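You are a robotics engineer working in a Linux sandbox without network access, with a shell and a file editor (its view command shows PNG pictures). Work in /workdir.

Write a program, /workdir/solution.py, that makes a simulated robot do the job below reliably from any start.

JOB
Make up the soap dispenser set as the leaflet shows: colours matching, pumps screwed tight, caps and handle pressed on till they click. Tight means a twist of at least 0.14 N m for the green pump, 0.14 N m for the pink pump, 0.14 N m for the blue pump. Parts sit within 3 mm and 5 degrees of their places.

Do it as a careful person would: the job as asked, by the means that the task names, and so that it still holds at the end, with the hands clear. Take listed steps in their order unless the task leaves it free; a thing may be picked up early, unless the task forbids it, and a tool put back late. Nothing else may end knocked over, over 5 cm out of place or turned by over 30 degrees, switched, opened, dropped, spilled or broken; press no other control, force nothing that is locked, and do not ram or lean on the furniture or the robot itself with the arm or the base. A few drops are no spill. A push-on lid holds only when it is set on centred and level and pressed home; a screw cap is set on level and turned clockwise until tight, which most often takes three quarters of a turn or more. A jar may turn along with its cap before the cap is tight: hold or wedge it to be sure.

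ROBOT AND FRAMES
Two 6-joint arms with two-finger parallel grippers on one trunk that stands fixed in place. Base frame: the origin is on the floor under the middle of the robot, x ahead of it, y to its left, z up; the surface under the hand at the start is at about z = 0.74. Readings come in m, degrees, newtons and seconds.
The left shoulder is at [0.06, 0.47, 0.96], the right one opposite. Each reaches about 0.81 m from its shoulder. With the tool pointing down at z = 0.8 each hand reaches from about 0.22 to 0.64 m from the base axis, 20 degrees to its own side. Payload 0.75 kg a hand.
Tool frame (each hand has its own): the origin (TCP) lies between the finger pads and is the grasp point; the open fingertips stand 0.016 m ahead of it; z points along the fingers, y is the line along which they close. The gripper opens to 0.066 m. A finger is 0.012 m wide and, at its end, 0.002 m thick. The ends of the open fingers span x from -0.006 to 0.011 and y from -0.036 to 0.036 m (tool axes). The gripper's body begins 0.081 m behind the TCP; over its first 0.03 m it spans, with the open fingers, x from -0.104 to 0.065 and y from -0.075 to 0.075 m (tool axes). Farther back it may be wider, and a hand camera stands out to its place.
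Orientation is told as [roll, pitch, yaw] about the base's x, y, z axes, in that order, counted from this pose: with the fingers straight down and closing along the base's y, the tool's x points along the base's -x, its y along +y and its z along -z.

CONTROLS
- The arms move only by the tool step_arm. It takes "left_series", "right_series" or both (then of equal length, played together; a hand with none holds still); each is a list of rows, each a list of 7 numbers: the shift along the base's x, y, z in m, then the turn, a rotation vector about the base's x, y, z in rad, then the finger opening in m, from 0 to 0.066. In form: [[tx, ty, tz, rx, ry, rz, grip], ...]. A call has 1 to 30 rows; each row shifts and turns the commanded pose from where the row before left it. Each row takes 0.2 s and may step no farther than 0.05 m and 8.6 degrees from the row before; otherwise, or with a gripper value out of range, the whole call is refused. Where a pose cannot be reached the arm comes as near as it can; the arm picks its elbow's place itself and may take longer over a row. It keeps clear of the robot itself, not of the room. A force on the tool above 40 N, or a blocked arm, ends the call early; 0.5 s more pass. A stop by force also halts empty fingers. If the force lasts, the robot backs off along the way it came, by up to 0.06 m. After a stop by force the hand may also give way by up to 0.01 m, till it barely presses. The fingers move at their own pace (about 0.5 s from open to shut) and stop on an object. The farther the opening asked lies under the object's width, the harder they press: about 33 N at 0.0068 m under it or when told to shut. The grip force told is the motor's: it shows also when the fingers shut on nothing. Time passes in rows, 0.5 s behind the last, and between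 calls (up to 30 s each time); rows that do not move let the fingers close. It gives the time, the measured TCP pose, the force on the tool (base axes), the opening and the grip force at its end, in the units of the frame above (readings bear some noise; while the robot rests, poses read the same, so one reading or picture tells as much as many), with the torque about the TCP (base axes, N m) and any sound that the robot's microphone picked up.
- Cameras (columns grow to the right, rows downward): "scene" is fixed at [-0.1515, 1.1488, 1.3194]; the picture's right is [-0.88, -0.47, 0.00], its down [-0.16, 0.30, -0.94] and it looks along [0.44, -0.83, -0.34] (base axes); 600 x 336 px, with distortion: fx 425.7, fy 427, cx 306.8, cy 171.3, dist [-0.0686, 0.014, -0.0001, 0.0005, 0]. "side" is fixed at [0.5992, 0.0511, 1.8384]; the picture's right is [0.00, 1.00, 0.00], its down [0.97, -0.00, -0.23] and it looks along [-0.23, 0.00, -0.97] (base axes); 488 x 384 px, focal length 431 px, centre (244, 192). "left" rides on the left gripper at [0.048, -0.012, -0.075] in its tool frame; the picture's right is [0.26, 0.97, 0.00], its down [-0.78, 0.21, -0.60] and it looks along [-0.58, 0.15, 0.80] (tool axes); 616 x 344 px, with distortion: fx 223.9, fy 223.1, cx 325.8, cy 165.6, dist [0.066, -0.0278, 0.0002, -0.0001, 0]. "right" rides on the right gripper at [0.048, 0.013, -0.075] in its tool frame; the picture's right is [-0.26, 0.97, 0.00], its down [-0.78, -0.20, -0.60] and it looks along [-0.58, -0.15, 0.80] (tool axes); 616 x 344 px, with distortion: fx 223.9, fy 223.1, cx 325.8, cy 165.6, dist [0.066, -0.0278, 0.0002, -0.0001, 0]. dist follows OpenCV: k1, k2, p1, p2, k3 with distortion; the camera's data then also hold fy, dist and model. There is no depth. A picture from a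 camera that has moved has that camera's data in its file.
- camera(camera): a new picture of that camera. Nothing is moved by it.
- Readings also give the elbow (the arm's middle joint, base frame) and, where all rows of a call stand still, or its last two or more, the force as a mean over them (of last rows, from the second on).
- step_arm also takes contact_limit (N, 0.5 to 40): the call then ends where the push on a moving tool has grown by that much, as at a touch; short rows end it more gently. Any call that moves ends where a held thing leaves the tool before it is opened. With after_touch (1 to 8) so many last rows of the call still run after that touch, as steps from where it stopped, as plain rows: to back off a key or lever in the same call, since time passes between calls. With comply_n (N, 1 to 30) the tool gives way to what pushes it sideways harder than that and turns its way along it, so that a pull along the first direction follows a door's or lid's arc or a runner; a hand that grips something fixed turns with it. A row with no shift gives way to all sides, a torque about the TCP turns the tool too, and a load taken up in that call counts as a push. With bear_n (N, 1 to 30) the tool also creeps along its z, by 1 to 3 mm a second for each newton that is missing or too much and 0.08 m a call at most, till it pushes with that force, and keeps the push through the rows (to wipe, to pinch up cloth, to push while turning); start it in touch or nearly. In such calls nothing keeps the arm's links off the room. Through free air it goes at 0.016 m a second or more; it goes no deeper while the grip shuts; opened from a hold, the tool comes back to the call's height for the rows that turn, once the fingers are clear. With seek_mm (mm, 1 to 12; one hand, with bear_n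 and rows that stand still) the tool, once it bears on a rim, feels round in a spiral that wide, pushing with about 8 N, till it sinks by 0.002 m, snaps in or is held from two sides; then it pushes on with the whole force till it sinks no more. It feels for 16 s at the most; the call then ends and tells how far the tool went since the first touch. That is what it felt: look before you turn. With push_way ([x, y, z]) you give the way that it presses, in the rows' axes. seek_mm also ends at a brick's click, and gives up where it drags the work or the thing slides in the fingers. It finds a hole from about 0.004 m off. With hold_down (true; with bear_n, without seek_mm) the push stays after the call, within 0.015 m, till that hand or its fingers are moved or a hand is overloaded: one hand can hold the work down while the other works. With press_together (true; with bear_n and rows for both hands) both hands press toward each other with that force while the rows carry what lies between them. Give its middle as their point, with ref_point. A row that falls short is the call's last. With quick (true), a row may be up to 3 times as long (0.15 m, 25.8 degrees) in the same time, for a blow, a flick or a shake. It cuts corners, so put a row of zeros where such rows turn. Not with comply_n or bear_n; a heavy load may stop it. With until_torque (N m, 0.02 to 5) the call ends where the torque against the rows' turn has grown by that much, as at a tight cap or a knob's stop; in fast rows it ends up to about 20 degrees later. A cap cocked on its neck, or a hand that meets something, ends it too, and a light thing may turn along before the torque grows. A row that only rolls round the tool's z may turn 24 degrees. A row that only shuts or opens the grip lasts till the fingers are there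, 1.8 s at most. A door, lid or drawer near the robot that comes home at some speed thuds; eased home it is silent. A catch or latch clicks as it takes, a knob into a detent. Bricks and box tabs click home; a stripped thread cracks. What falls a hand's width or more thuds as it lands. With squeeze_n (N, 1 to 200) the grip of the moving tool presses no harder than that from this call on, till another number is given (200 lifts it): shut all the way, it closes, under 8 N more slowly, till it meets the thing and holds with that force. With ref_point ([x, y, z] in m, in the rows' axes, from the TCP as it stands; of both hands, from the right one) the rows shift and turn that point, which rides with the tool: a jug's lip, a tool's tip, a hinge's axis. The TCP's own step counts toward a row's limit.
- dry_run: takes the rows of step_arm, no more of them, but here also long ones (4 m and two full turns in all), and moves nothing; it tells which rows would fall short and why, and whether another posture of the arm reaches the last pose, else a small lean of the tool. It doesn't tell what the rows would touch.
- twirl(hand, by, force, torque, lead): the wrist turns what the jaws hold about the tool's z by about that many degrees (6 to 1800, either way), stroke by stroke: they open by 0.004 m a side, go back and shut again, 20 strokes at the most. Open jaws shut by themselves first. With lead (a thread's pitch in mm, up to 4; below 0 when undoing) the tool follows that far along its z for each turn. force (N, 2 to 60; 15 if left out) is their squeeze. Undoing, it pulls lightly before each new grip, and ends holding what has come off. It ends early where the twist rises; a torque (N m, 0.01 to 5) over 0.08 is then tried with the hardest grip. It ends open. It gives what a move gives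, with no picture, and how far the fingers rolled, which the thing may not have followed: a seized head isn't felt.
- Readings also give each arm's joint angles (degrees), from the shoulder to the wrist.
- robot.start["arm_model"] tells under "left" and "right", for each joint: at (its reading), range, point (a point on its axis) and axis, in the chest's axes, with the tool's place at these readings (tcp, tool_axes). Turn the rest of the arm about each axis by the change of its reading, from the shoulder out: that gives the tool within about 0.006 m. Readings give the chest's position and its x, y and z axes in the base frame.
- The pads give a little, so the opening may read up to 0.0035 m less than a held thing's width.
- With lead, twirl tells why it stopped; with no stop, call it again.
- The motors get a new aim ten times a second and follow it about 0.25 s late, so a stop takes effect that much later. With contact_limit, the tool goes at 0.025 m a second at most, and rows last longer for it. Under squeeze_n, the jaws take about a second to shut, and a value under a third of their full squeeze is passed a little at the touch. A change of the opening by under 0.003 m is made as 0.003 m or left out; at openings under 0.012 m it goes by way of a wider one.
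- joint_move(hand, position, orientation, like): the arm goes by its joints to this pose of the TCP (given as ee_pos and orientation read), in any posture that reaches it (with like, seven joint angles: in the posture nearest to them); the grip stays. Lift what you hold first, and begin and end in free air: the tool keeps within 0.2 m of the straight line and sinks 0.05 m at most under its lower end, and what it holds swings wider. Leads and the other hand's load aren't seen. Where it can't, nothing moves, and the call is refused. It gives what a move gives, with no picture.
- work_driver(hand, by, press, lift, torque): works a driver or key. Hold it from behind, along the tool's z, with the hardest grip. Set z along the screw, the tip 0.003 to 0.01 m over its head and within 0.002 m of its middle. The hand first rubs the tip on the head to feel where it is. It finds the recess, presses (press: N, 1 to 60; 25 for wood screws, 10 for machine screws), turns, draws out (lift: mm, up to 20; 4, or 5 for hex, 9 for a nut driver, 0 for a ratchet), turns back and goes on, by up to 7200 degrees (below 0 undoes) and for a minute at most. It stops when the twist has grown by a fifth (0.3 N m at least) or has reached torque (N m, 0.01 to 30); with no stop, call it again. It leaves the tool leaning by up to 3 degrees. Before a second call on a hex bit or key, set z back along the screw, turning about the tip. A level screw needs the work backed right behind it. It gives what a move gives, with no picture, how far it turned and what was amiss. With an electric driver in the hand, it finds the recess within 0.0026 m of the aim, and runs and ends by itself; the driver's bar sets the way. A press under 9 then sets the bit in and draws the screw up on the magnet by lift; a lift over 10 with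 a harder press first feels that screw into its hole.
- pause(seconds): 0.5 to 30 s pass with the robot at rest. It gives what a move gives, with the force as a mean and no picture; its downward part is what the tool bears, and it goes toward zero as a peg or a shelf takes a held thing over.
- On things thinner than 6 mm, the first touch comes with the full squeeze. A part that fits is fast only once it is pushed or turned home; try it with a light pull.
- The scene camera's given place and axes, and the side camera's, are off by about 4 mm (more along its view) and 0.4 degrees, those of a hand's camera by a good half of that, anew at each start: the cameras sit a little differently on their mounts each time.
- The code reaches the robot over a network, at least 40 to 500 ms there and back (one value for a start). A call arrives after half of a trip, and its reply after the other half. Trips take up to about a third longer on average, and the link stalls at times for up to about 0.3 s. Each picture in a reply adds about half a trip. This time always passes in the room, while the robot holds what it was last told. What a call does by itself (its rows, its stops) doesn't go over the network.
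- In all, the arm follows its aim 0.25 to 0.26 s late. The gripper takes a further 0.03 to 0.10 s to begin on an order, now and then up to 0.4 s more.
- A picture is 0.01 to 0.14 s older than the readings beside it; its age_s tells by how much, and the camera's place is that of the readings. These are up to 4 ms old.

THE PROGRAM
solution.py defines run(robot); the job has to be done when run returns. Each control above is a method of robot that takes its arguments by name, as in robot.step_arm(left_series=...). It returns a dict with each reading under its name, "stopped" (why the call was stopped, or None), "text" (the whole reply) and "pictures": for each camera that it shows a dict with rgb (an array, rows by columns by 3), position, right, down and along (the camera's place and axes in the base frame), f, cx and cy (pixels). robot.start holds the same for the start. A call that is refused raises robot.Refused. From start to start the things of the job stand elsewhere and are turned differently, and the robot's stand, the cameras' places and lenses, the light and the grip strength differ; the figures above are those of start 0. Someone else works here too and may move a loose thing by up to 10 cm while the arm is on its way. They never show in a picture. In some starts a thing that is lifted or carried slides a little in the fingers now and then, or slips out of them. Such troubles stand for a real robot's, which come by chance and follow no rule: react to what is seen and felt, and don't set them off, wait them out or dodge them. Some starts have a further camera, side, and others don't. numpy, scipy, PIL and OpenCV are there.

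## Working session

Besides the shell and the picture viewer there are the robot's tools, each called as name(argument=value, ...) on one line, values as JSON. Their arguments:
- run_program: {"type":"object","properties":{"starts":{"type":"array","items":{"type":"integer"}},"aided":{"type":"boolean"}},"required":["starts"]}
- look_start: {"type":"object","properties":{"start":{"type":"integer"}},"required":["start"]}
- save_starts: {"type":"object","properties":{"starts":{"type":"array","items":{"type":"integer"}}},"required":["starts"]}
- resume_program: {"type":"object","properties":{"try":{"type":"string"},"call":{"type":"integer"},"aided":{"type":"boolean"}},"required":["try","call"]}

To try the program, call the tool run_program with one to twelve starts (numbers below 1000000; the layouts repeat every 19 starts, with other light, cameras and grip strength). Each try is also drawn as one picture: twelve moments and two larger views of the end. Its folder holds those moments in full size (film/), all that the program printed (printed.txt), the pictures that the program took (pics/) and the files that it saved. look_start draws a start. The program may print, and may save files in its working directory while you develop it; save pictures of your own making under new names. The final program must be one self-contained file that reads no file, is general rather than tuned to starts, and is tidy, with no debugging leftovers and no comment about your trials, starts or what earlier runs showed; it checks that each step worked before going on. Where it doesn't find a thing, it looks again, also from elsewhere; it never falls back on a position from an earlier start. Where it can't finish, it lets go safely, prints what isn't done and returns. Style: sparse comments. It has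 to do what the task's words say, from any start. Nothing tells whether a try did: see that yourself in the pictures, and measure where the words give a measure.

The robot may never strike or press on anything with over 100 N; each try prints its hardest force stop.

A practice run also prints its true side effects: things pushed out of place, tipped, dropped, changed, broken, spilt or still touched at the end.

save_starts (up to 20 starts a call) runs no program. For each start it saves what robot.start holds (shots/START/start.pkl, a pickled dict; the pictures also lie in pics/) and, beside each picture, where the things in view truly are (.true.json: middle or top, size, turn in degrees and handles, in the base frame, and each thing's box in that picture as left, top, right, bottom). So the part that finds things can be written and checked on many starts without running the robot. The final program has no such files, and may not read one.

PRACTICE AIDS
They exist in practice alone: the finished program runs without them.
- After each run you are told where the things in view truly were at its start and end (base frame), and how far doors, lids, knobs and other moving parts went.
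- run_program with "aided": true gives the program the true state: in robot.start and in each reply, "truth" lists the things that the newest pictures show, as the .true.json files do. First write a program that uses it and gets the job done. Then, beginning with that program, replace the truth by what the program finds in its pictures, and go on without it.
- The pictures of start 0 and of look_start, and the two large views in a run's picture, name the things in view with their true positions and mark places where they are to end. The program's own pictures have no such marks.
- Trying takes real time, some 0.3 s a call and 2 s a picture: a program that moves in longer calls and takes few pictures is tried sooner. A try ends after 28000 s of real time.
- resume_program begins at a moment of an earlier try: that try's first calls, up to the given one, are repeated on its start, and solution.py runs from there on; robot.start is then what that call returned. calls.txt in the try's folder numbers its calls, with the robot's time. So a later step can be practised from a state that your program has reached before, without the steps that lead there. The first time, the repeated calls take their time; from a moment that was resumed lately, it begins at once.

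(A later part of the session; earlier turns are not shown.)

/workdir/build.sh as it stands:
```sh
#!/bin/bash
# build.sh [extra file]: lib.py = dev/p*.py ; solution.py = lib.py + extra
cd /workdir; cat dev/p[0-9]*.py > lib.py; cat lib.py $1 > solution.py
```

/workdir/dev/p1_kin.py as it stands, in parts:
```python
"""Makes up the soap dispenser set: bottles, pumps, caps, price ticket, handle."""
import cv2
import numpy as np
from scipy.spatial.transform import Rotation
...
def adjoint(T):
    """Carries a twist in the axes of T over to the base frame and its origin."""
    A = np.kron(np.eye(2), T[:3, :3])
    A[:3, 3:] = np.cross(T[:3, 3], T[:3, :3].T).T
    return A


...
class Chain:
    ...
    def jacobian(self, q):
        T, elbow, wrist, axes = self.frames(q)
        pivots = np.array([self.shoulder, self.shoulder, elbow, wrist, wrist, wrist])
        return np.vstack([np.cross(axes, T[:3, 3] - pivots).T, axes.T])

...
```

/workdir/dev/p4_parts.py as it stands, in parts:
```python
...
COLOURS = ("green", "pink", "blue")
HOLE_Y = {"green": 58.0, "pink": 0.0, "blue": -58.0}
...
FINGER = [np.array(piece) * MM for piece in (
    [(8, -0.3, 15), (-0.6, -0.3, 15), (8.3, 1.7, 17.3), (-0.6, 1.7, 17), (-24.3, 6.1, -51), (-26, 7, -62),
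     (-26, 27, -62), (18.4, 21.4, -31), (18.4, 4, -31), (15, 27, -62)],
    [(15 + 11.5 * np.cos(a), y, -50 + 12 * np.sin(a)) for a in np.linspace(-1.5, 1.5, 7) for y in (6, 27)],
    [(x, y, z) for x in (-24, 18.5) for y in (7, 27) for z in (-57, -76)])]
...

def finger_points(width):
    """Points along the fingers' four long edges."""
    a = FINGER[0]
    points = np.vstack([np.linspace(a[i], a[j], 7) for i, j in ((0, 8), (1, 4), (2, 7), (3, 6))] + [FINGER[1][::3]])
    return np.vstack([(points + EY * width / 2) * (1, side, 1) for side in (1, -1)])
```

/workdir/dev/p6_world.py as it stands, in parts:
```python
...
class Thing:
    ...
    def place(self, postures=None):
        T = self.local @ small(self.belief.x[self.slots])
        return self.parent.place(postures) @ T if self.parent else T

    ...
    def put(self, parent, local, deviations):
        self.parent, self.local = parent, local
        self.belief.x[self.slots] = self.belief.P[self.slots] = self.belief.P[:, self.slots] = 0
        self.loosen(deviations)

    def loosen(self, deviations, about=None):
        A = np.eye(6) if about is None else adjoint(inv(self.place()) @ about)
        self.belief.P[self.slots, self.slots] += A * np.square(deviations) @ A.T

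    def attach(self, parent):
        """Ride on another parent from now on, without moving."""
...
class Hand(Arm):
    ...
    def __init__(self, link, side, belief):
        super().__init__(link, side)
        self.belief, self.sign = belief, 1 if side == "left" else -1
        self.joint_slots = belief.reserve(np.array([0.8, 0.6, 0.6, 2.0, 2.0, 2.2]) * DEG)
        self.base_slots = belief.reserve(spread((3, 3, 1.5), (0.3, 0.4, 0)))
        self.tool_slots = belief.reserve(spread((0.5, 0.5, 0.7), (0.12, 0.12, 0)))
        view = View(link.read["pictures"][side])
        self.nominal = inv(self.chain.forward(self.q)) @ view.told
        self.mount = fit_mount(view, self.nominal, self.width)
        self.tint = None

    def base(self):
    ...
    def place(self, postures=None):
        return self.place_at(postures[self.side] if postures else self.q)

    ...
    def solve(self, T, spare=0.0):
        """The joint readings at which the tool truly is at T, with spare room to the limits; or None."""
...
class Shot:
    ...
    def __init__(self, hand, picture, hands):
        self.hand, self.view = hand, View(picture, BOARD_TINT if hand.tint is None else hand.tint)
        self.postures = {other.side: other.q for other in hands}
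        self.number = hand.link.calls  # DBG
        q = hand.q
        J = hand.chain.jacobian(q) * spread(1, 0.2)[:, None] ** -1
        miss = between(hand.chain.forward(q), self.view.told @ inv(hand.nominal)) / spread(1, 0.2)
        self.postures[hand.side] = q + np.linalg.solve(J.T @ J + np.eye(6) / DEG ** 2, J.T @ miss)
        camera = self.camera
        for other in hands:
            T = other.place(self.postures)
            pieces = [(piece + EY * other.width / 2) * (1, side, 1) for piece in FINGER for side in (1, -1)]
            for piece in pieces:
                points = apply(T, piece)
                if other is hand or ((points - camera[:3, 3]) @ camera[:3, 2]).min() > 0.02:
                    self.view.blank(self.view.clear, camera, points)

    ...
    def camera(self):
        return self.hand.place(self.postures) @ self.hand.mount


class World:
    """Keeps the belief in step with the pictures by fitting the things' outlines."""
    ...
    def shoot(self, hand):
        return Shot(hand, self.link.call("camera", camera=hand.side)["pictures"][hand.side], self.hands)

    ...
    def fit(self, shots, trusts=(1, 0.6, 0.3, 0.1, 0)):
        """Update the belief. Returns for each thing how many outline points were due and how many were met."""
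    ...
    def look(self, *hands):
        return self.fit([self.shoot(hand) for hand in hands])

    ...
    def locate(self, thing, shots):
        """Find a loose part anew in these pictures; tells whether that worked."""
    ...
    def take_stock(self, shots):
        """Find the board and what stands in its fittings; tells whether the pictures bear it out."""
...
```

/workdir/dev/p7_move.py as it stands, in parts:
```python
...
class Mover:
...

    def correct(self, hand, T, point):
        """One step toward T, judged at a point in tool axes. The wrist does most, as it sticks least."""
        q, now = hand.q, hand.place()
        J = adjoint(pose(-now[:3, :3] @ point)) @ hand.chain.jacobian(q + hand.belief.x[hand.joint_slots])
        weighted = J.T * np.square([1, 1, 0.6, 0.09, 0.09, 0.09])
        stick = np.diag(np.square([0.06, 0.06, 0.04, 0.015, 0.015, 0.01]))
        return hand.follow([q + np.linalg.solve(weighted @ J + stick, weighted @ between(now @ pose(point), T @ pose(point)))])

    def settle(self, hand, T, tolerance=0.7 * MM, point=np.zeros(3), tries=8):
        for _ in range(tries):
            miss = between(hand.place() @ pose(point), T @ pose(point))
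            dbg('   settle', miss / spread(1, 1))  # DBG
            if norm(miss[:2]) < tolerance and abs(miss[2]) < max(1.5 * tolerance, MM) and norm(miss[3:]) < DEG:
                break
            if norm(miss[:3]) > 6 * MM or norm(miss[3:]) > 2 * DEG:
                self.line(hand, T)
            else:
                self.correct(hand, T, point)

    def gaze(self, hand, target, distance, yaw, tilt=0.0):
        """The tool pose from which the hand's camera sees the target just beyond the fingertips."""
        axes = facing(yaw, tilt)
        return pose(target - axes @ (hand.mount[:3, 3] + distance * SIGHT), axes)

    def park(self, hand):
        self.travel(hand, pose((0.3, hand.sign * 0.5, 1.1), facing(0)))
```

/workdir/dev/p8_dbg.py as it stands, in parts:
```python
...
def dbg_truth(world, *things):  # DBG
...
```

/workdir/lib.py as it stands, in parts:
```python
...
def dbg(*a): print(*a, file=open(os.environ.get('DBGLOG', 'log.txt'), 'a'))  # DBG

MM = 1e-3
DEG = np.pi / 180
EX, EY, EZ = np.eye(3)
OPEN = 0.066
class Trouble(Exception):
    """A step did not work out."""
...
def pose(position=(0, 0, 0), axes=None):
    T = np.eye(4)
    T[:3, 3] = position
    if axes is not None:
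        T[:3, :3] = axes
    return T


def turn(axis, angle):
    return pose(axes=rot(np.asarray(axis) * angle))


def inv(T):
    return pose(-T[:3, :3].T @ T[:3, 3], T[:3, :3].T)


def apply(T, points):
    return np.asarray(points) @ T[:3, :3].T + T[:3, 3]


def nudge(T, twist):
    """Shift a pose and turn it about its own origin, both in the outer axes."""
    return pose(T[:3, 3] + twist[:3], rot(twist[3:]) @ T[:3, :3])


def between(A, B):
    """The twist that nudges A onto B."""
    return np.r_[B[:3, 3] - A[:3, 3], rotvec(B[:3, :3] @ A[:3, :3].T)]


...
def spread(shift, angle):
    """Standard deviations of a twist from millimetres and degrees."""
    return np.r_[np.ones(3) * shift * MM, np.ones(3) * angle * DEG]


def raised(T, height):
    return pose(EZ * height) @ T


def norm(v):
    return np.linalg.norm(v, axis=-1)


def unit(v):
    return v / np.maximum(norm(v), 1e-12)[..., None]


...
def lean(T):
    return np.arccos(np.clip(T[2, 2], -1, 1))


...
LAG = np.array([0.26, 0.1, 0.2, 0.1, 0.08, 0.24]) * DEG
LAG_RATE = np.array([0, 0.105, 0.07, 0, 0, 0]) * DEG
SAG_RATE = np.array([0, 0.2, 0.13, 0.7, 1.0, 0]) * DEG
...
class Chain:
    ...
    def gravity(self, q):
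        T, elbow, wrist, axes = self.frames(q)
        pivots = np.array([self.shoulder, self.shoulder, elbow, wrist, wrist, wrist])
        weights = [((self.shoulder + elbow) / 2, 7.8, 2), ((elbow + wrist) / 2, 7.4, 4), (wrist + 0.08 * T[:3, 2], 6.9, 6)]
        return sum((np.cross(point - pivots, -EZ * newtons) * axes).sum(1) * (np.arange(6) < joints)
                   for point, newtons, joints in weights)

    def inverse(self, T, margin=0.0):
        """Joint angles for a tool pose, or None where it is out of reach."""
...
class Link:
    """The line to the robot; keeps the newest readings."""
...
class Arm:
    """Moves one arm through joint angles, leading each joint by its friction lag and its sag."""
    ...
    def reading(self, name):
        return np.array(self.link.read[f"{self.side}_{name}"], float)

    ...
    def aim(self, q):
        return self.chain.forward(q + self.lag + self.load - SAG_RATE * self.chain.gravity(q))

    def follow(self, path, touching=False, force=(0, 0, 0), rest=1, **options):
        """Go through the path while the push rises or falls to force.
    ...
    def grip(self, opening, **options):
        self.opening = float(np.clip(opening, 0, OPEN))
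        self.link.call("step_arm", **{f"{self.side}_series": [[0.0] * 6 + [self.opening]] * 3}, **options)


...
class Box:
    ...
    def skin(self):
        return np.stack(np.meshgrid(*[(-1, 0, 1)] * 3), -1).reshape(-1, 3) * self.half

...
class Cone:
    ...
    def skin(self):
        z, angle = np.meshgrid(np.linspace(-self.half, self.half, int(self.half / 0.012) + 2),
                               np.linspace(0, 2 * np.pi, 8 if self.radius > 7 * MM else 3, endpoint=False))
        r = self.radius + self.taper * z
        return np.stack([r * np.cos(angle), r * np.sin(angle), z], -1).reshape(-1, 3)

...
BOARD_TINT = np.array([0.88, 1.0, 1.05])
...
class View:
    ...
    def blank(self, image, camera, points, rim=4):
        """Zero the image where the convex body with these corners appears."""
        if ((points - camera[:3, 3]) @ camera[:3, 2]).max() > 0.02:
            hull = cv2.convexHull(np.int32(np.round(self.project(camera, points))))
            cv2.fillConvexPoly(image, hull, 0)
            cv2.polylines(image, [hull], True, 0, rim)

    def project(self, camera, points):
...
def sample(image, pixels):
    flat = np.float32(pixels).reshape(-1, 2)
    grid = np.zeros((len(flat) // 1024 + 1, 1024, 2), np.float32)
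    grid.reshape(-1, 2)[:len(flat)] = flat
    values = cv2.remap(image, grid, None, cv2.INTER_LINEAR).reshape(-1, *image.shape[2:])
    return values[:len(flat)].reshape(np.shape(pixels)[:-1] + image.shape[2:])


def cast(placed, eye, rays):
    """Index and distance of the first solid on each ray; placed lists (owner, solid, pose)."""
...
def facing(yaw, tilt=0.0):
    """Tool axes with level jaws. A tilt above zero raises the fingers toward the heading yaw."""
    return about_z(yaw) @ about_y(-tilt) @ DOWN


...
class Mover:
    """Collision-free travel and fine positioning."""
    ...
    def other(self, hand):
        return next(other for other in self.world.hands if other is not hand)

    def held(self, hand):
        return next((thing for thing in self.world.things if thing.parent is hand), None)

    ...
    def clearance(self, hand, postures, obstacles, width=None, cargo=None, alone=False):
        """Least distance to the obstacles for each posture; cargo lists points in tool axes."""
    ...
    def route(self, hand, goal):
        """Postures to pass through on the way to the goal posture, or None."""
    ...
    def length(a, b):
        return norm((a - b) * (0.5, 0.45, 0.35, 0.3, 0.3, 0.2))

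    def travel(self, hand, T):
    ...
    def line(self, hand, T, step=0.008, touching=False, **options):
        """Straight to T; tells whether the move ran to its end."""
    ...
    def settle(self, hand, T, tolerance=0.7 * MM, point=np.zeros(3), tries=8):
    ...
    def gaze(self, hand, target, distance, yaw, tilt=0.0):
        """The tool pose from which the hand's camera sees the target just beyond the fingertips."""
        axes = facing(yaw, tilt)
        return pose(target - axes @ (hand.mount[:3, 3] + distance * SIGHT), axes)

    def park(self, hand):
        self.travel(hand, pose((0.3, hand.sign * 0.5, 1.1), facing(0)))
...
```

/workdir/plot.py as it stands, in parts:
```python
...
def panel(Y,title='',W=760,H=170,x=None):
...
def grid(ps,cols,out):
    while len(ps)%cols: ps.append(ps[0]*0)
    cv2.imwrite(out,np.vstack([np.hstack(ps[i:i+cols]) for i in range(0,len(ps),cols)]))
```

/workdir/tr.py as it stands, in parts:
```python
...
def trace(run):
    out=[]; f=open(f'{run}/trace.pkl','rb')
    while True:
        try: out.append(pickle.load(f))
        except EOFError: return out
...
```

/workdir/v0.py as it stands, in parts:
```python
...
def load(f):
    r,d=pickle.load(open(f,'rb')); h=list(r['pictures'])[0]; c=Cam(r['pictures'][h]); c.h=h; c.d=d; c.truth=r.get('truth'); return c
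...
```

```bash
cd /workdir && cat > dev/p9_job.py <<'E'


# ---------------------------------------------------------------- finding, picking and carrying

PINCH = np.array([3.0, 0.0, 11.0]) * MM
HEADINGS = np.arange(24) * 15 * DEG
# Where each part is pinched (height on its axis), how thick it is there and how wide the jaws come; mm.
HOLDS = {"bottle": (100.5, 33.6, 56), "pump": (10, 40.6, 60), "cap": (27, 35.6, 54),
         "ticket": (38, 3, 22), "handle": (180.5, 17.6, 44)}
# Survey views: the point looked at (y toward the hand's own side), heading and tilt.
SURVEYS = [[(0.44, 0.06, -30, 0), (0.63, 0.2, -5, 0), (0.4, 0.33, 0, 0)],
           [(0.32, 0.1, -50, -5), (0.5, 0.36, 60, 0), (0.52, 0.5, 0, 0)]]


def grasp(kind, yaw, tilt):
    """A tool pose in the part's own frame."""
    return pose(EZ * HOLDS[kind][0] * MM, facing(yaw, tilt)) @ pose(-PINCH)


def round_grasps(kind, tilts=(0, 12, 22, 30, 38, 45, 52, -15, -28)):
    return [(abs(tilt) * (1 if tilt > 0 else 2), [grasp(kind, yaw, tilt * DEG) for yaw in HEADINGS]) for tilt in tilts]


def well_seen(seen, thing):
    due, met = seen[thing]
    return met >= max(0.45 * due, 8)


class Handler(Mover):

    def survey(self):
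        world, shots = self.world, []
        fresh = world.belief.x.copy(), world.belief.P.copy()
        for hand in world.hands:
            self.park(hand)
        for views in SURVEYS:
            for hand in world.hands:
                for x, y, yaw, tilt in views:
                    self.travel(hand, self.gaze(hand, np.array([x, hand.sign * y, 0.75]), 0.44, hand.sign * yaw * DEG, tilt * DEG))
                    shots.append(world.shoot(hand))
            if world.take_stock(shots):
                break
            for thing in world.things:
                thing.put(None, None, np.zeros(6))
            world.belief.x, world.belief.P = fresh
        else:
            raise Trouble("the board with the carrier was not found")
        for thing in (*world.bottles.values(), *world.caps.values()):
            self.scout(thing, shots)

    def visible(self, view, camera, points, placed):
        eye = camera[:3, 3]
        _, depth = cast(placed, eye, unit(points - eye))
        return (depth > norm(points - eye) - 5 * MM) * sample(cv2.erode(view.clear, np.ones((17, 17))), view.project(camera, points))

    def scout(self, thing, shots, near=None):
        """Look for a part, each time from where most of the unseen ground shows."""
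        world = self.world
        spots = apply(world.board.place(), np.mgrid[-0.13:0.3:0.03, -0.6:0.6:0.03, 0.02:0.03].reshape(3, -1).T)
        odds = np.where(np.abs(apply(inv(world.board.place()), spots) - (0.075, 0, 0)) < (0.18, 0.45, 1), 1, 0.2).min(1)
        if near is not None:
            odds = 0.01 * odds + np.exp(-(norm((spots - near)[:, :2]) / 0.12) ** 2)
        for _ in range(10):
            if shots and (world.locate(thing, shots) or len(shots) > 2 and world.locate(thing, shots[-2:])):
                return
            thing.put(None, None, np.zeros(6))
            placed, options = world.placed(), []
            unseen = odds * 0.15 ** sum(self.visible(shot.view, shot.camera, spots, placed) for shot in shots)
            for spot in self.random.choice(spots, 150, p=unseen / unseen.sum()):
                hand = world.hands[int(spot[1] < self.random.normal(0, 0.08))]
                T = self.gaze(hand, spot, *self.random.uniform((0.3, -2, -0.4), (0.45, 2, 0.6)))
                if T[2, 3] > 0.99 and not self.held(hand) and hand.solve(T, 4 * DEG) is not None:
                    options.append((unseen @ self.visible(hand.open_view, T @ hand.mount, spots, placed), hand, T))
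            for _, hand, T in sorted(options, key=lambda option: -option[0])[:6]:
                try:
                    self.visit(hand, T)
                except Trouble:
                    continue
                shots.append(world.shoot(hand))
                world.fit(shots[-1:])
                break
        raise Trouble(f"the {thing.name} was not found")

    def visit(self, hand, T):
        """Travel, after sending the other hand home if it is in the way."""
        q = hand.solve(T)
        if q is not None and (self.clearance(hand, [q], [])[0] < 0.04 or self.route(hand, q) is None):
            self.park(self.other(hand))
        self.travel(hand, T)

    def ease(self, hand, T, rise, obstacles, width):
        """How awkward it is to come straight down to T; infinite where it cannot be done."""
        postures = [hand.solve(raised(T, height), 4 * DEG) for height in (0, rise / 3, rise)]
        if any(q is None for q in postures) or np.abs(postures[0] - postures[2]).max() > 60 * DEG:
            return np.inf
        room = self.clearance(hand, postures, obstacles, width, alone=True).min()
        if room < 1.5 * MM:
            return np.inf
        stretch = max(0, 42 - min(q[2] for q in postures) / DEG)
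        return 2 * max(0, 10 - room / MM) + 0.5 * stretch + 0.05 * np.abs(postures[0][[3, 5]]).sum() / DEG

    def plan(self, thing, families, goals, rises, beside=()):
        """The easiest hand, grasp and goal pose; a family is a cost and grasps that are alike at the goal."""
        now, best = thing.place(), (np.inf, None)
        _, thick, wide = np.array(HOLDS[thing.kind]) * MM
        for hand in self.world.hands:
            here, there = self.obstacles(hand, [thing]), self.obstacles(hand, [thing, *beside])
            for cost, grasps in families:
                if cost < best[0]:
                    picks = [cost + self.ease(hand, now @ G, rises[0], here, wide) for G in grasps]
                    G = grasps[np.argmin(picks)]
                    for goal in goals if min(picks) < best[0] else []:
                        total = min(picks) + self.ease(hand, goal @ G, rises[1], there, thick + 6 * MM)
                        if total < best[0]:
                            best = total, (hand, G, goal)
        if best[1]: dbg('plan', thing.name, round(best[0]), best[1][0].side, 'tilt', round(180 - lean(best[1][1]) / DEG), best[1][0].solve(now @ best[1][1]) // DEG, best[1][0].solve(best[1][2] @ best[1][1]) // DEG)  # DBG
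        return best[1]

    def holds(self, hand, thing):
        return abs(hand.width / MM - HOLDS[thing.kind][1] + 1.5) < 3.5

    def pick(self, thing, families, goals, rises, beside=()):
        """Take a part and lift it. Returns the hand and the goal pose that suits the grasp."""
        world = self.world
        for _ in range(5):
            if not thing.known:
                self.scout(thing, [])
            choice = self.plan(thing, families, goals, rises, beside)
            if choice is None:
                raise Trouble(f"no hand can bring the {thing.name} to its place")
            hand, G, goal = choice
            hand.opening = HOLDS[thing.kind][2] * MM
            self.visit(hand, raised(thing.place() @ G, 0.04))
            thing.loosen(spread((1.5, 1.5, 0), 0), pose(thing.place()[:3, 3]))
            shot = world.shoot(hand)
            if not well_seen(world.fit([shot]), thing):
                self.scout(thing, [shot], thing.place()[:3, 3])
                continue
            T = thing.place() @ G
            self.settle(hand, raised(T, 0.02), 1.5 * MM, PINCH)
            self.settle(hand, T, 0.8 * MM, PINCH, 4)
            hand.grip(0, squeeze_n=200)
            dbg('gripped', thing.name, hand.width, hand.reading('gripper_force'), between(T, hand.place()) / spread(1, 1))  # DBG
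            if not self.holds(hand, thing):
                hand.grip(HOLDS[thing.kind][2] * MM)
                self.line(hand, raised(T, 0.04))
                continue
            thing.attach(hand)
            thing.local[1, 3] -= apply(thing.local @ G, PINCH)[1]
            thing.loosen(spread(0.6, 1), hand.place() @ pose(PINCH))
            self.line(hand, raised(hand.place(), rises[0]))
            return hand, goal
        raise Trouble(f"the {thing.name} could not be gripped")

    def tool_for(self, hand, thing, T):
        """The tool pose that brings the held part to T."""
        return T @ inv(thing.place()) @ hand.place()

    def offset(self, thing, T, point=np.zeros(3)):
        return apply(thing.place(), point) - apply(T, point)

    def align(self, hand, thing, T, tolerance, point=np.zeros(3)):
        self.settle(hand, self.tool_for(hand, thing, T), tolerance, apply(inv(hand.place()) @ thing.place(), point))

    def watch(self, hand, targets, distances=(0.2, 0.25, 0.31, 0.38)):
        """Bring a free hand's camera to where it sees the targets from the side; tells whether it got there."""
        placed, obstacles, options = self.world.placed(), self.obstacles(hand), []
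        for distance in distances:
            for tilt in (25, 40):
                for yaw in HEADINGS:
                    T = self.gaze(hand, targets.mean(0), distance, yaw, tilt * DEG)
                    q = hand.solve(T, 4 * DEG)
                    if q is not None and self.clearance(hand, [q], obstacles, OPEN)[0] > 0.035:
                        share = self.visible(hand.open_view, T @ hand.mount, targets, placed).mean()
                        options.append((distance - 0.4 * share + 0.1 * self.length(q, hand.q) - 0.001 * tilt, T))
        hand.opening = OPEN
        for _, T in sorted(options, key=lambda option: option[0])[:4]:
            if self.route(hand, hand.solve(T)):
                self.travel(hand, T)
                return True
        return False
E
python3 - <<'E'
s=open('/workdir/dev/p6_world.py').read()
s=s.replace("        self.tint = None\n","""        for piece in finger_pieces(self.width):
            view.blank(view.clear, self.mount, piece)
        self.open_view, self.tint = view, BOARD_TINT
""").replace("BOARD_TINT if hand.tint is None else hand.tint","hand.tint").replace("""            pieces = [(piece + EY * other.width / 2) * (1, side, 1) for piece in FINGER for side in (1, -1)]
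            for piece in pieces:""","            for piece in finger_pieces(other.width):")
open('/workdir/dev/p6_world.py','w').write(s)
s=open('/workdir/dev/p4_parts.py').read()
s=s.replace("def finger_points","""def finger_pieces(width):
    return [(piece + EY * width / 2) * (1, side, 1) for piece in FINGER for side in (1, -1)]


def finger_points""")
open('/workdir/dev/p4_parts.py','w').write(s)
E
cat >> dev/p8_dbg.py <<'E'
def dbg_save(job, name):  # DBG
    import types  # DBG
    link = job.world.link; robot, link.robot = link.robot, None  # DBG
    class Pk(pickle.Pickler):  # DBG
        def persistent_id(self, o): return o.__name__ if isinstance(o, type) and globals().get(o.__name__) is o and o.__name__ != 'Rotation' else None  # DBG
    link.read.pop('pictures', None); Pk(open(f'ck_{link.calls}.pkl', 'wb')).dump(job); link.robot = robot  # DBG
    dbg('CHECKPOINT', name, link.calls, 'time', link.read['time'])  # DBG
def dbg_load(robot, path):  # DBG
    class Un(pickle.Unpickler):  # DBG
        def persistent_load(self, n): return globals()[n]  # DBG
    job = Un(open('/workdir/runs/' + path, 'rb')).load(); job.world.link.robot = robot  # DBG
    return job  # DBG
E
cat > dev/x1.py <<'E'

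def run(robot):
    w=World(Link(robot)); m=Handler(w); m.survey(); dbg_truth(w,*w.things[1:]); dbg_save(m,'survey')
    for c in COLOURS:
        b=w.bottles[c]; seat=pose(np.array([0,HOLE_Y[c],6])*MM)
        h,goal=m.pick(b,round_grasps('bottle'),[w.carrier.place()@seat@turn(EZ,a) for a in HEADINGS],(.04,.05))
        rel=inv(w.carrier.place())@goal
        w.look(h); dbg_truth(w,b)
        m.visit(h,m.tool_for(h,b,raised(goal,.045))); m.align(h,b,raised(goal,.036),2*MM)
        b.loosen(spread(.3,.5),h.place()@pose(PINCH)); w.look(h); dbg_truth(w,b); dbg('off',m.offset(b,w.carrier.place()@rel)/MM)
        o=m.other(h)
        if m.watch(o,apply(goal,b.skin[:16]+EZ*.04)): w.look(o); dbg_truth(w,b); dbg('off',m.offset(b,w.carrier.place()@rel)/MM)
        goal=w.carrier.place()@rel; dbg_save(m,'hover')
        m.align(h,b,raised(goal,.032),.5*MM)
        for z in(.028,.024,.02,.01,0):
            m.line(h,m.tool_for(h,b,raised(goal,z)),.002,touching=z<.026); off=m.offset(b,goal); dbg('down',z,off/MM,h.reading('wrist_force'))
            if off[2]>z+.007: break
        w.look(h); dbg_truth(w,b,w.carrier)
        h.grip(.046); m.line(h,raised(h.place(),.04)); b.put(w.carrier,rel,spread(.4,.5)); w.look(h); dbg_truth(w,b,w.carrier); dbg_save(m,c)
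E
./build.sh dev/x1.py
```

```text
(no output)
```

run_program(starts=[1], aided=true)

```text
start 1: the program crashed; ended at 22 s after 5 calls; force stops 0; side effects: none; picture: runs/011_start1/film.png
truly, at the start (base frame, m): green bottle middle [0.492, 0.031, 0.802], turned 68.0 degrees; pink bottle middle [0.32, 0.145, 0.802], turned 23.0 degrees; blue bottle middle [0.435, 0.323, 0.802], turned 153.0 degrees; price ticket middle [0.51, -0.05, 0.77], turned -90.0 degrees; green pump middle [0.47, -0.27, 0.823], turned -90.0 degrees; green cap middle [0.301, -0.262, 0.767], turned 100.0 degrees; pink pump middle [0.47, -0.345, 0.823], turned -90.0 degrees; pink cap middle [0.378, -0.448, 0.767], turned 143.0 degrees; blue pump middle [0.47, -0.42, 0.823], turned -90.0 degrees; blue cap middle [0.572, -0.27, 0.767], turned -100.0 degrees; carrying handle middle [0.505, 0.2, 0.843], turned -90.0 degrees; bottle carrier middle [0.354, -0.07, 0.766], turned -90.0 degrees; pump board middle [0.435, -0.07, 0.788], turned -90.0 degrees
truly, at the end (base frame, m): green bottle middle [0.492, 0.031, 0.802], turned 68.0 degrees; pink bottle middle [0.32, 0.145, 0.802], turned 23.0 degrees; blue bottle middle [0.435, 0.323, 0.802], turned 153.0 degrees; price ticket middle [0.51, -0.05, 0.77], turned -90.0 degrees; green pump middle [0.47, -0.27, 0.823], turned -90.0 degrees; green cap middle [0.301, -0.262, 0.767], turned 100.0 degrees; pink pump middle [0.47, -0.345, 0.823], turned -90.0 degrees; pink cap middle [0.378, -0.448, 0.767], turned 143.0 degrees; blue pump middle [0.47, -0.42, 0.823], turned -90.0 degrees; blue cap middle [0.572, -0.27, 0.767], turned -100.0 degrees; carrying handle middle [0.505, 0.2, 0.843], turned -90.0 degrees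; bottle carrier middle [0.354, -0.07, 0.766], turned -90.0 degrees; pump board middle [0.435, -0.07, 0.788], turned -90.0 degrees
Traceback (most recent call last):
  File "solution.py", line 1316, in run
    w=World(Link(robot)); m=Handler(w); m.survey(); dbg_truth(w,*w.things[1:]); dbg_save(m,'survey')
                                        ~~~~~~~~^^
  File "solution.py", line 1171, in survey
    self.travel(hand, self.gaze(hand, np.array([x, hand.sign * y, 0.75]), 0.44, hand.sign * yaw * DEG, tilt * DEG))
    ~~~~~~~~~~~^^^^^^^^^^^^^^^^^^^^^^^^^^^^^^^^^^^^^^^^^^^^^^^^^^^^^^^^^^^^^^^^^^^^^^^^^^^^^^^^^^^^^^^^^^^^^^^^^^^^
  File "solution.py", line 1057, in travel
    raise Trouble(f"the {hand.side} hand finds no free way")
<run_path>.Trouble: the left hand finds no free way
```

```bash
cd /workdir && sed -i 's/(0.63, 0.2, -5, 0)/(0.64, 0.22, -5, 6)/' dev/p9_job.py && ./build.sh dev/x1.py && python3 - <<'E'
import sys; sys.path.insert(0,'/workdir')
from lib import *
st=pickle.load(open('/workdir/shots/1/start.pkl','rb'))
class R: start=st
os.chdir('/tmp'); w=World(Link(R)); m=Mover(w); h=w.hands[0]
for x,y,yaw,tilt in sum(SURVEYS,[]):
    T=m.gaze(h,np.array([x,h.sign*y,.75]),.44,h.sign*yaw*DEG,tilt*DEG); q=h.solve(T); print(T[:3,3],q if q is None else q/DEG)
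E
```

```text
[0.35 0.13 1.08] [-49.95  18.3   61.69   0.   100.02 -19.95]
[0.49 0.25 1.06] [-28.34  23.24  56.93   2.38  94.32 -23.05]
[0.29 0.34 1.08] [-29.44 -18.9  105.99   0.    92.91 -29.44]
[0.27 0.17 1.09] [-53.86   4.89  78.89  -0.34 101.21  -3.92]
[0.43 0.27 1.08] [-28.63  13.13  69.27   0.    97.6  -88.63]
[0.41 0.51 1.08] [ 7.06 -2.12 88.99  0.   93.12  7.06]
```

run_program(starts=[1], aided=true)

```text
start 1: the program ran to its end; ended at 252 s after 116 calls; force stops 0; side effects: none; picture: runs/012_start1/film.png
truly, at the start (base frame, m): green bottle middle [0.492, 0.031, 0.802], turned 68.0 degrees; pink bottle middle [0.32, 0.145, 0.802], turned 23.0 degrees; blue bottle middle [0.435, 0.323, 0.802], turned 153.0 degrees; price ticket middle [0.51, -0.05, 0.77], turned -90.0 degrees; green pump middle [0.47, -0.27, 0.823], turned -90.0 degrees; green cap middle [0.301, -0.262, 0.767], turned 100.0 degrees; pink pump middle [0.47, -0.345, 0.823], turned -90.0 degrees; pink cap middle [0.378, -0.448, 0.767], turned 143.0 degrees; blue pump middle [0.47, -0.42, 0.823], turned -90.0 degrees; blue cap middle [0.572, -0.27, 0.767], turned -100.0 degrees; carrying handle middle [0.505, 0.2, 0.843], turned -90.0 degrees; bottle carrier middle [0.354, -0.07, 0.766], turned -90.0 degrees; pump board middle [0.435, -0.07, 0.788], turned -90.0 degrees
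truly, at the end (base frame, m): green bottle middle [0.361, -0.012, 0.808], turned 69.0 degrees; pink bottle middle [0.36, -0.071, 0.808], turned 9.0 degrees; blue bottle middle [0.362, -0.129, 0.808], turned 123.0 degrees; price ticket middle [0.51, -0.05, 0.77], turned -90.0 degrees; green pump middle [0.47, -0.27, 0.823], turned -90.0 degrees; green cap middle [0.301, -0.262, 0.767], turned 100.0 degrees; pink pump middle [0.47, -0.345, 0.823], turned -90.0 degrees; pink cap middle [0.378, -0.448, 0.767], turned 143.0 degrees; blue pump middle [0.47, -0.42, 0.823], turned -90.0 degrees; blue cap middle [0.572, -0.27, 0.767], turned -100.0 degrees; carrying handle middle [0.505, 0.2, 0.843], turned -90.0 degrees; bottle carrier middle [0.355, -0.07, 0.766], turned -90.0 degrees; pump board middle [0.435, -0.07, 0.788], turned -90.0 degrees; leaflet middle [0.776, -0.167, 0.873], turned -91.0 degrees
```

```bash
cd /workdir && cat > lg.sh <<'E'
#!/bin/bash
# lg.sh [run] : log without noise
d=${1:-$(ls runs | tail -1)}; grep -v -E "^search" runs/$d/log.txt | sed -E 's/ +/ /g; s/\[ /[/g' | cut -c1-${W:-170}
E
chmod +x lg.sh; ./lg.sh | sed -n '/CHECKPOINT survey/,$p' | head -90
```

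```text
CHECKPOINT survey 15 time 46.0
plan green bottle 20 left tilt 12 [-46. 56. 36. 0. 76. 15.] [-59. 41. 64. 3. 63. 1.]
travel left 3 39 [497.2 27.02 901.76] [1.47 0.18 1.23 0.09 -0.1 -0.07]
fit 18 ['l'] boar:68/82 carr:105/106 tick:5/23 hand:35/36 grbo:113/138 grca:5/8 blca:10/24
 settle [0.03 -0.64 -20.42 -0.04 0.14 0.01]
 settle [0.1 -0.39 -5.2 0.3 0.15 -0.27]
 settle [0.18 -1.03 5.29 -0.2 -0.09 -0.02]
 settle [-1.39 0.65 -1.58 0.15 0.09 0.04]
 settle [0.94 -0.86 -1.04 -0.22 -0.46 -0.02]
 settle [0.94 -0.86 -21.04 -0.22 -0.46 -0.02]
 settle [-1.14 0.3 -3.51 0.44 0.43 -0.25]
 settle [1.64 -1.04 5.91 -0.3 -0.11 0.16]
 settle [1.22 -0.42 3.42 -0.37 -0.22 0.13]
gripped green bottle 0.0319 33.4 [1.44 -2.51 9.41 -1.01 -0.77 0.35]
fit 29 ['l'] boar:42/47 carr:95/98 hand:8/13 grbo:122/171 grca:21/21
 truth green bottle true [134. 99. 90.] tilt 0 yaw 68.0 est-true [0.2 -0.4 -0.8] lean 0.1
travel left 3 21 [366.24 -17.94 921.73] [-2.91 3.65 -3.71 0.77 0.57 -0.15]
 settle [4.1 -5.29 -5.37 -0.77 -0.57 0.15]
 settle [0.9 0.03 -0.18 -0.08 -0.13 0.15]
fit 32 ['l'] boar:92/106 carr:79/82 tick:9/11 hand:20/25 grbo:102/160 grpu:21/31 blca:27/27
 truth green bottle true [0. 59. 96.] tilt 0 yaw 68.0 est-true [-0.5 0.7 -0. ] lean 0.5
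off [-0.1 0.98 36.68]
travel right 1 27 [282.99 -182.28 915.28] [2.82 -2.26 -0.62 -0.05 -0.17 -0.01]
fit 34 ['r'] boar:136/157 carr:170/173 tick:12/19 hand:31/45 grbo:62/73 pibo:9/9 blbo:30/34 grpu:34/38 blca:9/9
 truth green bottle true [-1. 59. 95.] tilt 0 yaw 68.0 est-true [0.1 0.3 0. ] lean 0.4
off [-0.35 0.61 35.73]
CHECKPOINT hover 34 time 95.5
 settle [0.35 -0.61 -3.73 -0.42 0.09 0.15]
 settle [-1.36 2.29 -0.69 0.22 0.23 -0.27]
 settle [1.68 -2.84 0.53 -0.7 -0.36 -0.2 ]
 settle [-2.52 1.27 0.74 0.27 0.15 0.38]
 settle [-1.28 0.05 -4.49 0.18 0.35 -0.12]
 settle [1.78 1.49 0.45 0.16 -0.14 -0.07]
 settle [1.29 -0.82 1.61 -0.27 -0.08 0.22]
 settle [-0.39 -0.36 -0.6 -0.06 0.01 -0.09]
down 0.028 [0.83 -1.12 27.13] [-3. 1.8 1.2]
down 0.024 [1.34 -0.96 21.63] [0.3 -1.9 1.5]
down 0.02 [1.04 -0.89 17.82] [-0.9 0.8 1.1]
down 0.01 [1.81 -1.83 9.1 ] [0.3 -0.1 1.8]
down 0 [2.6 -2.71 0.1 ] [0.7 -1.7 5.8]
fit 48 ['l'] boar:87/100 carr:77/87 tick:7/8 hand:2/9 grbo:85/135 grpu:25/40 blca:28/28
 truth green bottle true [1. 58. 59.] tilt 1 yaw 68.0 est-true [1. -1.2 0.4] lean 0.3
 truth carrier true [-6. 0. 17.] tilt 0 yaw -90.0 est-true [-0. -0.1 0. ] lean 0.0
fit 51 ['l'] boar:113/129 carr:97/100 tick:10/11 hand:19/24 grbo:118/124 grpu:29/45 pipu:16/24 blpu:1/5 blca:28/28
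 truth green bottle true [0. 58. 59.] tilt 0 yaw 68.0 est-true [0.2 0.7 0.5] lean 0.5
 truth carrier true [-6. 0. 17.] tilt 0 yaw -90.0 est-true [-0. -0.1 0. ] lean 0.0
CHECKPOINT green 51 time 118.6
plan pink bottle 23 left tilt 22 [-54. 11. 119. 9. 29. -13.] [-62. 45. 58. 3. 55. -2.]
travel left 1 21 [324.49 142.23 901.55] [0.06 -0.44 -0.48 0.1 -0.01 0.19]
fit 53 ['l'] boar:86/108 carr:45/47 tick:14/20 hand:64/76 pibo:125/134 blbo:19/20 blca:15/19
 settle [0.3 0.31 -19.18 -0.07 0.05 -0.17]
 settle [1.16 -0.5 1.88 0.12 0. -0.12]
 settle [1.16 -0.5 -18.12 0.12 0. -0.12]
 settle [0.56 0.08 -1.33 0.13 -0.13 0.16]
 settle [0.12 -0.38 0.88 0.04 -0.22 0.08]
gripped pink bottle 0.0321 33.6 [1.03 0.34 -0.68 -0.21 0.08 0.31]
fit 59 ['l'] boar:92/109 carr:40/41 tick:11/20 hand:15/25 pibo:122/145 blbo:18/19
 truth pink bottle true [-40. 215. 95.] tilt 1 yaw 23.0 est-true [-0.4 0.9 0.1] lean 0.9
travel left 3 44 [364.26 -73.03 911.41] [0.01 -1.98 -1.54 0.06 -0.19 0.24]
 settle [-0.38 1.85 -7.46 -0.06 0.19 -0.24]
 settle [0.71 -0.33 -0.36 -0.18 -0.1 0.27]
fit 63 ['l'] boar:76/95 carr:57/59 tick:22/34 grbo:32/53 pibo:113/140 grpu:40/55 pipu:18/19 grca:42/42 blca:31/31
 truth pink bottle true [0. -1. 95.] tilt 0 yaw 8.0 est-true [-0.8 0.7 0.3] lean 0.2
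off [-0.66 -0.06 36.24]
travel right 1 11 [309.41 -195.48 886.93] [0.53 1.07 1.84 0.13 0.12 -0.03]
fit 65 ['r'] boar:105/125 carr:136/138 tick:12/20 hand:11/14 grbo:12/19 pibo:71/81 blbo:7/10 grpu:35/51 blca:12/14
 truth pink bottle true [0. -1. 96.] tilt 0 yaw 8.0 est-true [-0.3 0.6 0.1] lean 0.4
off [-0.04 -0.54 37.06]
CHECKPOINT hover 65 time 151.5
 settle [0.04 0.54 -5.06 0.39 0.09 0.18]
 settle [1.49 -3.12 3.74 -0.23 -0.09 0.16]
 settle [-2.36 1.51 0.15 0.61 0.47 0.04]
 settle [1.06 0.19 -0.46 0.33 -0.23 -0.2 ]
 settle [-2.05 0.01 -2.06 0.21 0.37 -0.1 ]
 settle [0.42 0.27 -0.24 0.02 0.14 0.04]
down 0.028 [-1.91 0.86 27.24] [-1.9 3.2 1.4]
down 0.024 [-1.31 0.3 23.34] [-1.2 0.9 1.5]
down 0.02 [-1.65 0.45 19.84] [0.9 -1.9 1. ]
down 0.01 [-0.99 -0.35 9.88] [0.2 -0.5 2.1]
down 0 [-1.16 -0.14 0.4 ] [0.2 -0.5 4.4]
fit 76 ['l'] boar:87/111 carr:57/67 tick:24/33 grbo:39/121 pibo:95/118 grpu:42/56 pipu:14/21 grca:16/17 blca:30/30
 truth pink bottle true [0. -1. 59.] tilt 0 yaw 8.0 est-true [-1.1 0.6 0.4] lean 0.3
 truth carrier true [-6. 0. 17.] tilt 0 yaw -90.0 est-true [-0. -0. 0.] lean 0.0
fit 79 ['l'] boar:106/124 carr:70/71 tick:24/32 grbo:28/39 pibo:110/121 grpu:39/51 pipu:34/40 blpu:11/23 grca:34/37 blca:32/32
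 truth pink bottle true [0. 0. 59.] tilt 0 yaw 9.0 est-true [-0.7 -0.2 0.2] lean 0.3
 truth carrier true [-6. 0. 17.] tilt 0 yaw -90.0 est-true [-0. -0. 0.] lean 0.0
CHECKPOINT pink 79 time 171.5
plan blue bottle 34 left tilt 30 [-21. 7. 128. -17. 17. 28.] [-65. 53. 45. 5. 52. -6.]
travel left 3 39 [439.21 320.71 901.34] [-2.1 1.34 -4.87 0.14 0.5 0.48]
fit 82 ['l'] boar:40/48 carr:6/7 hand:96/115 blbo:84/133
```

```bash
cd /workdir && cat > t12.py <<'E'
from lib import *; from tr import *; from plot import *
tr=trace('runs/'+sys.argv[1]); st=tr[0][3]
class L: read=dict(st)
ps=[]; h=sys.argv[2]
a=Arm(L,h); C=a.aim(a.q); D=[]; last=a.chain.inverse(C); lag=np.zeros(6); q0=a.q
for n,name,arg,r in tr[1:]:
    L.read.update(r)
    if name=='step_arm' and h+'_series' in arg:
        for row in arg[h+'_series']:
            C=nudge(C,np.array(row[:6])); c=a.chain.inverse(C,-1); tau=a.chain.gravity(c); w=LAG+LAG_RATE*abs(tau); lag=np.clip(lag+c-last,-w,w); last=c
        D.append([(c-a.q+SAG_RATE*tau)/DEG,lag/DEG,np.clip((a.q-q0)/DEG,-.3,.3)]); q0=a.q
D=np.array(D)
grid([panel(D[:,:,j],f'j{j+1} lag: actual(blue) model(orange) dq(green)',W=1400,H=200) for j in range(5)],1,'m1.png')
E
python3 t12.py 012_start1 left
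```

```text
(no output)
```

View /workdir/m1.png

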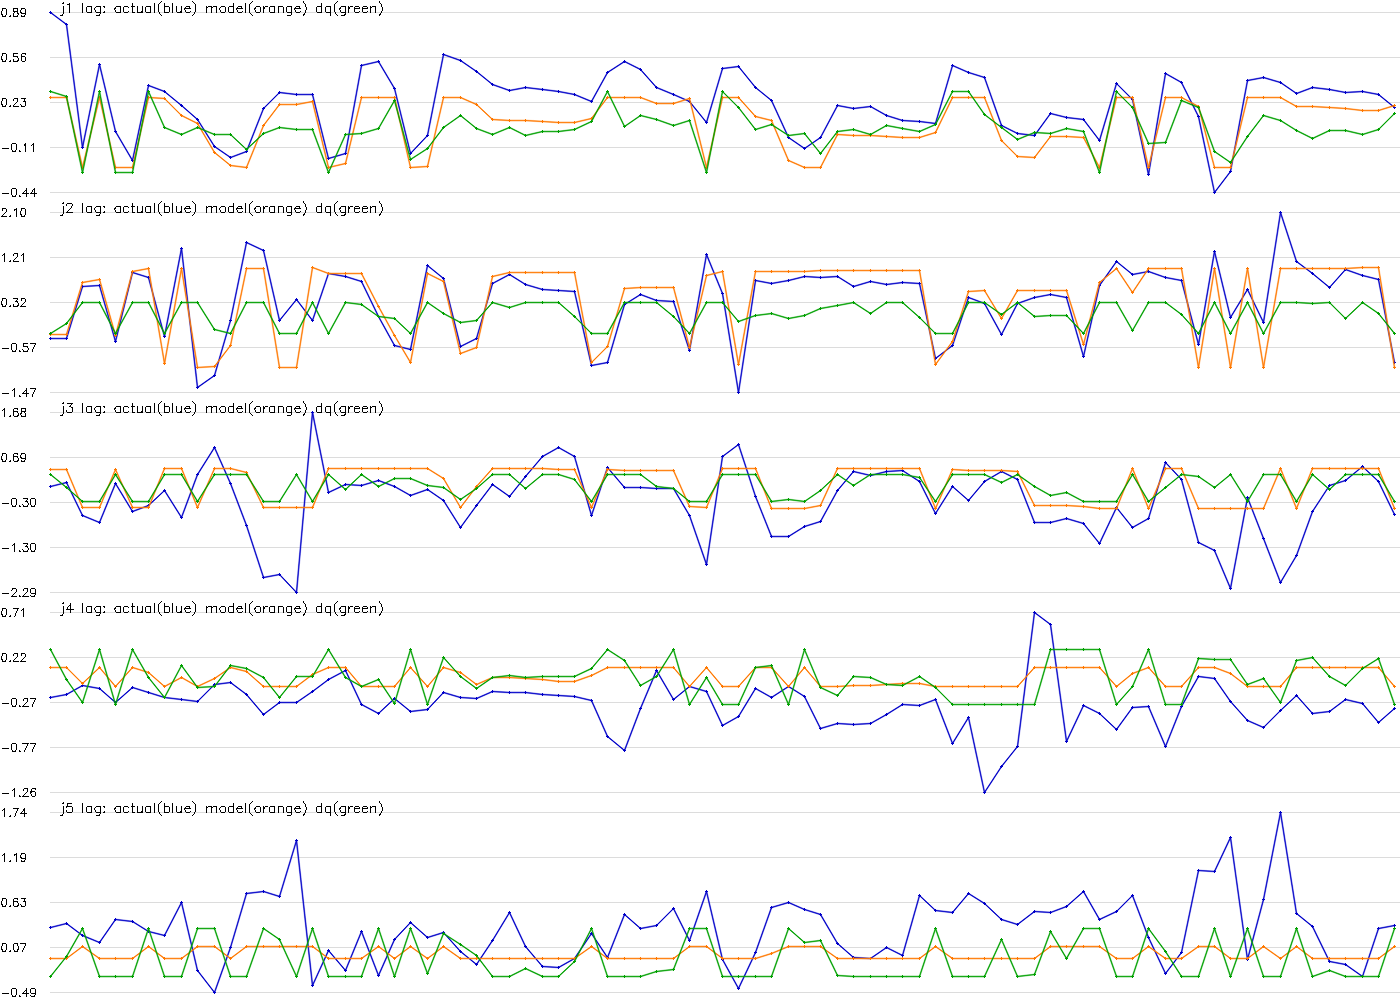

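```bash
cd /workdir && python3 - <<'E'
s=open('dev/p7_move.py').read()
a=s.index("    def correct("); b=s.index("    def gaze(")
s=s[:a]+'''    def correct(self, hand, T, point):
        """One step toward T, judged at a point in tool axes. The big joints reverse only if it pays."""
        q, now = hand.q, hand.place()
        weight = np.array([1, 1, 0.8, 0.055, 0.055, 0.08])
        J = weight[:, None] * adjoint(pose(-now[:3, :3] @ point)) @ hand.chain.jacobian(q + hand.belief.x[hand.joint_slots])
        miss, options = weight * between(now @ pose(point), T @ pose(point)), []
        for used in itertools.product((0, 1), repeat=3):
            step = np.linalg.lstsq(J * (used + (1, 1, 1)), miss, rcond=0.01)[0]
            reversing = step * hand.lag < -1e-8
            options.append((norm(np.r_[J @ step - miss, 0.02 * step, reversing[:3] * (0.5 * MM, 1.8 * MM, 1.2 * MM)]), step))
        return hand.follow([q + min(options, key=lambda option: option[0])[1]])

    def settle(self, hand, T, tolerance=0.7 * MM, point=np.zeros(3), tries=9):
        """Come down to T in ever smaller steps; tells whether the hand got there."""
        for attempt in range(tries + 1):
            miss = between(hand.place() @ pose(point), T @ pose(point))
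            dbg('   settle', (miss / spread(1, 1)).round(1))  # DBG
            if norm(miss[:2]) < tolerance and -max(tolerance, MM) < miss[2] < 2.5 * MM and norm(miss[3:]) < 1.5 * DEG:
                return True
            if attempt < tries:
                short = raised(T, 0.25 * max(0, -miss[2] - 3 * MM))
                if norm(miss[:3]) > 15 * MM or norm(miss[3:]) > 4 * DEG:
                    self.line(hand, short)
                else:
                    self.correct(hand, short, point)
        return False

'''+s[b:]
open('dev/p7_move.py','w').write(s)
s=open('dev/p1_kin.py').read().replace("import cv2\n","import itertools\n\nimport cv2\n",1); open('dev/p1_kin.py','w').write(s)
s=open('dev/p9_job.py').read().replace("max(0, 42 - min","max(0, 58 - min").replace("0.5 * stretch","0.6 * stretch").replace("self.settle(hand, T, 0.8 * MM, PINCH, 4)","self.settle(hand, T, MM, PINCH, 6)"); open('dev/p9_job.py','w').write(s)
E
./lg.sh | grep CHECK | tail -1
cat > dev/x1.py <<'E'

def rep(h,*a): dbg(*a,'F',h.reading('wrist_force'),'T',h.reading('wrist_torque'),'w',h.width,'q6 %.1f lag6 %.1f'%(h.q[5]/DEG,(h.goal[5]-h.q[5])/DEG))
def run(robot):
    m=dbg_load(robot,'012_start1/ck_116.pkl'); w=m.world
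    for c in ['blue']:
        b=w.bottles[c]; p=w.pumps[c]; seat=pose(EZ*.092)
        h,goal=m.pick(p,round_grasps('pump'),[b.place()@seat@turn(EZ,a) for a in HEADINGS],(.09,.105))
        rel=inv(b.place())@goal; tip=EZ*-.077
        w.look(h); dbg_truth(w,p)
        m.visit(h,m.tool_for(h,p,raised(goal,.11)))
        p.loosen(spread(.3,.5),h.place()@pose(PINCH)); w.look(h); dbg_truth(w,p); dbg('off',m.offset(p,b.place()@rel,tip)/MM)
        o=m.other(h)
        if m.watch(o,apply(goal,p.skin[:16]+EZ*.06)): w.look(o); dbg_truth(w,p); dbg('off',m.offset(p,b.place()@rel,tip)/MM)
        goal=b.place()@rel; dbg_save(m,'hover')
        m.align(h,p,raised(goal,.095),2*MM,tip)
        m.align(h,p,raised(goal,.045),1*MM)
        w.look(h,o); dbg_truth(w,p); goal=b.place()@rel
        m.align(h,p,raised(goal,.018),.7*MM)
        for z in(.014,.010,.006,.002,-.002,-.006):
            m.line(h,m.tool_for(h,p,raised(goal,z)),.002,touching=z<.014); off=m.offset(p,goal); rep(h,'down',z,off/MM)
            if off[2]>z+.007: break
        w.look(h,o); dbg_truth(w,p,b); dbg_save(m,'seated')
E
./build.sh dev/x1.py
```

```text
CHECKPOINT blue 116 time 251.6
```

resume_program(try="012_start1", call=116, aided=true)

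```text
start 1: the program ran to its end; ended at 328 s after 42 calls; force stops 0; side effects: pump head2 is still touched; picture: runs/013_start1/film.png
truly, at the start (base frame, m): green bottle middle [0.492, 0.031, 0.802], turned 68.0 degrees; pink bottle middle [0.32, 0.145, 0.802], turned 23.0 degrees; blue bottle middle [0.435, 0.323, 0.802], turned 153.0 degrees; price ticket middle [0.51, -0.05, 0.77], turned -90.0 degrees; green pump middle [0.47, -0.27, 0.823], turned -90.0 degrees; green cap middle [0.301, -0.262, 0.767], turned 100.0 degrees; pink pump middle [0.47, -0.345, 0.823], turned -90.0 degrees; pink cap middle [0.378, -0.448, 0.767], turned 143.0 degrees; blue pump middle [0.47, -0.42, 0.823], turned -90.0 degrees; blue cap middle [0.572, -0.27, 0.767], turned -100.0 degrees; carrying handle middle [0.505, 0.2, 0.843], turned -90.0 degrees; bottle carrier middle [0.354, -0.07, 0.766], turned -90.0 degrees; pump board middle [0.435, -0.07, 0.788], turned -90.0 degrees
truly, at the end (base frame, m): green bottle middle [0.361, -0.013, 0.808], turned 69.0 degrees; pink bottle middle [0.361, -0.071, 0.808], turned 9.0 degrees; blue bottle middle [0.363, -0.129, 0.808], turned 124.0 degrees; price ticket middle [0.51, -0.05, 0.77], turned -90.0 degrees; green pump middle [0.47, -0.27, 0.823], turned -90.0 degrees; green cap middle [0.301, -0.262, 0.767], turned 100.0 degrees; pink pump middle [0.47, -0.345, 0.823], turned -90.0 degrees; pink cap middle [0.378, -0.448, 0.767], turned 143.0 degrees; blue pump middle [0.363, -0.13, 0.839], turned -60.0 degrees; blue cap middle [0.572, -0.27, 0.767], turned -100.0 degrees; carrying handle middle [0.505, 0.2, 0.843], turned -90.0 degrees; bottle carrier middle [0.355, -0.071, 0.766],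 turned -90.0 degrees; pump board middle [0.435, -0.07, 0.788], turned -90.0 degrees; leaflet middle [0.776, -0.167, 0.873], turned -91.0 degrees
```

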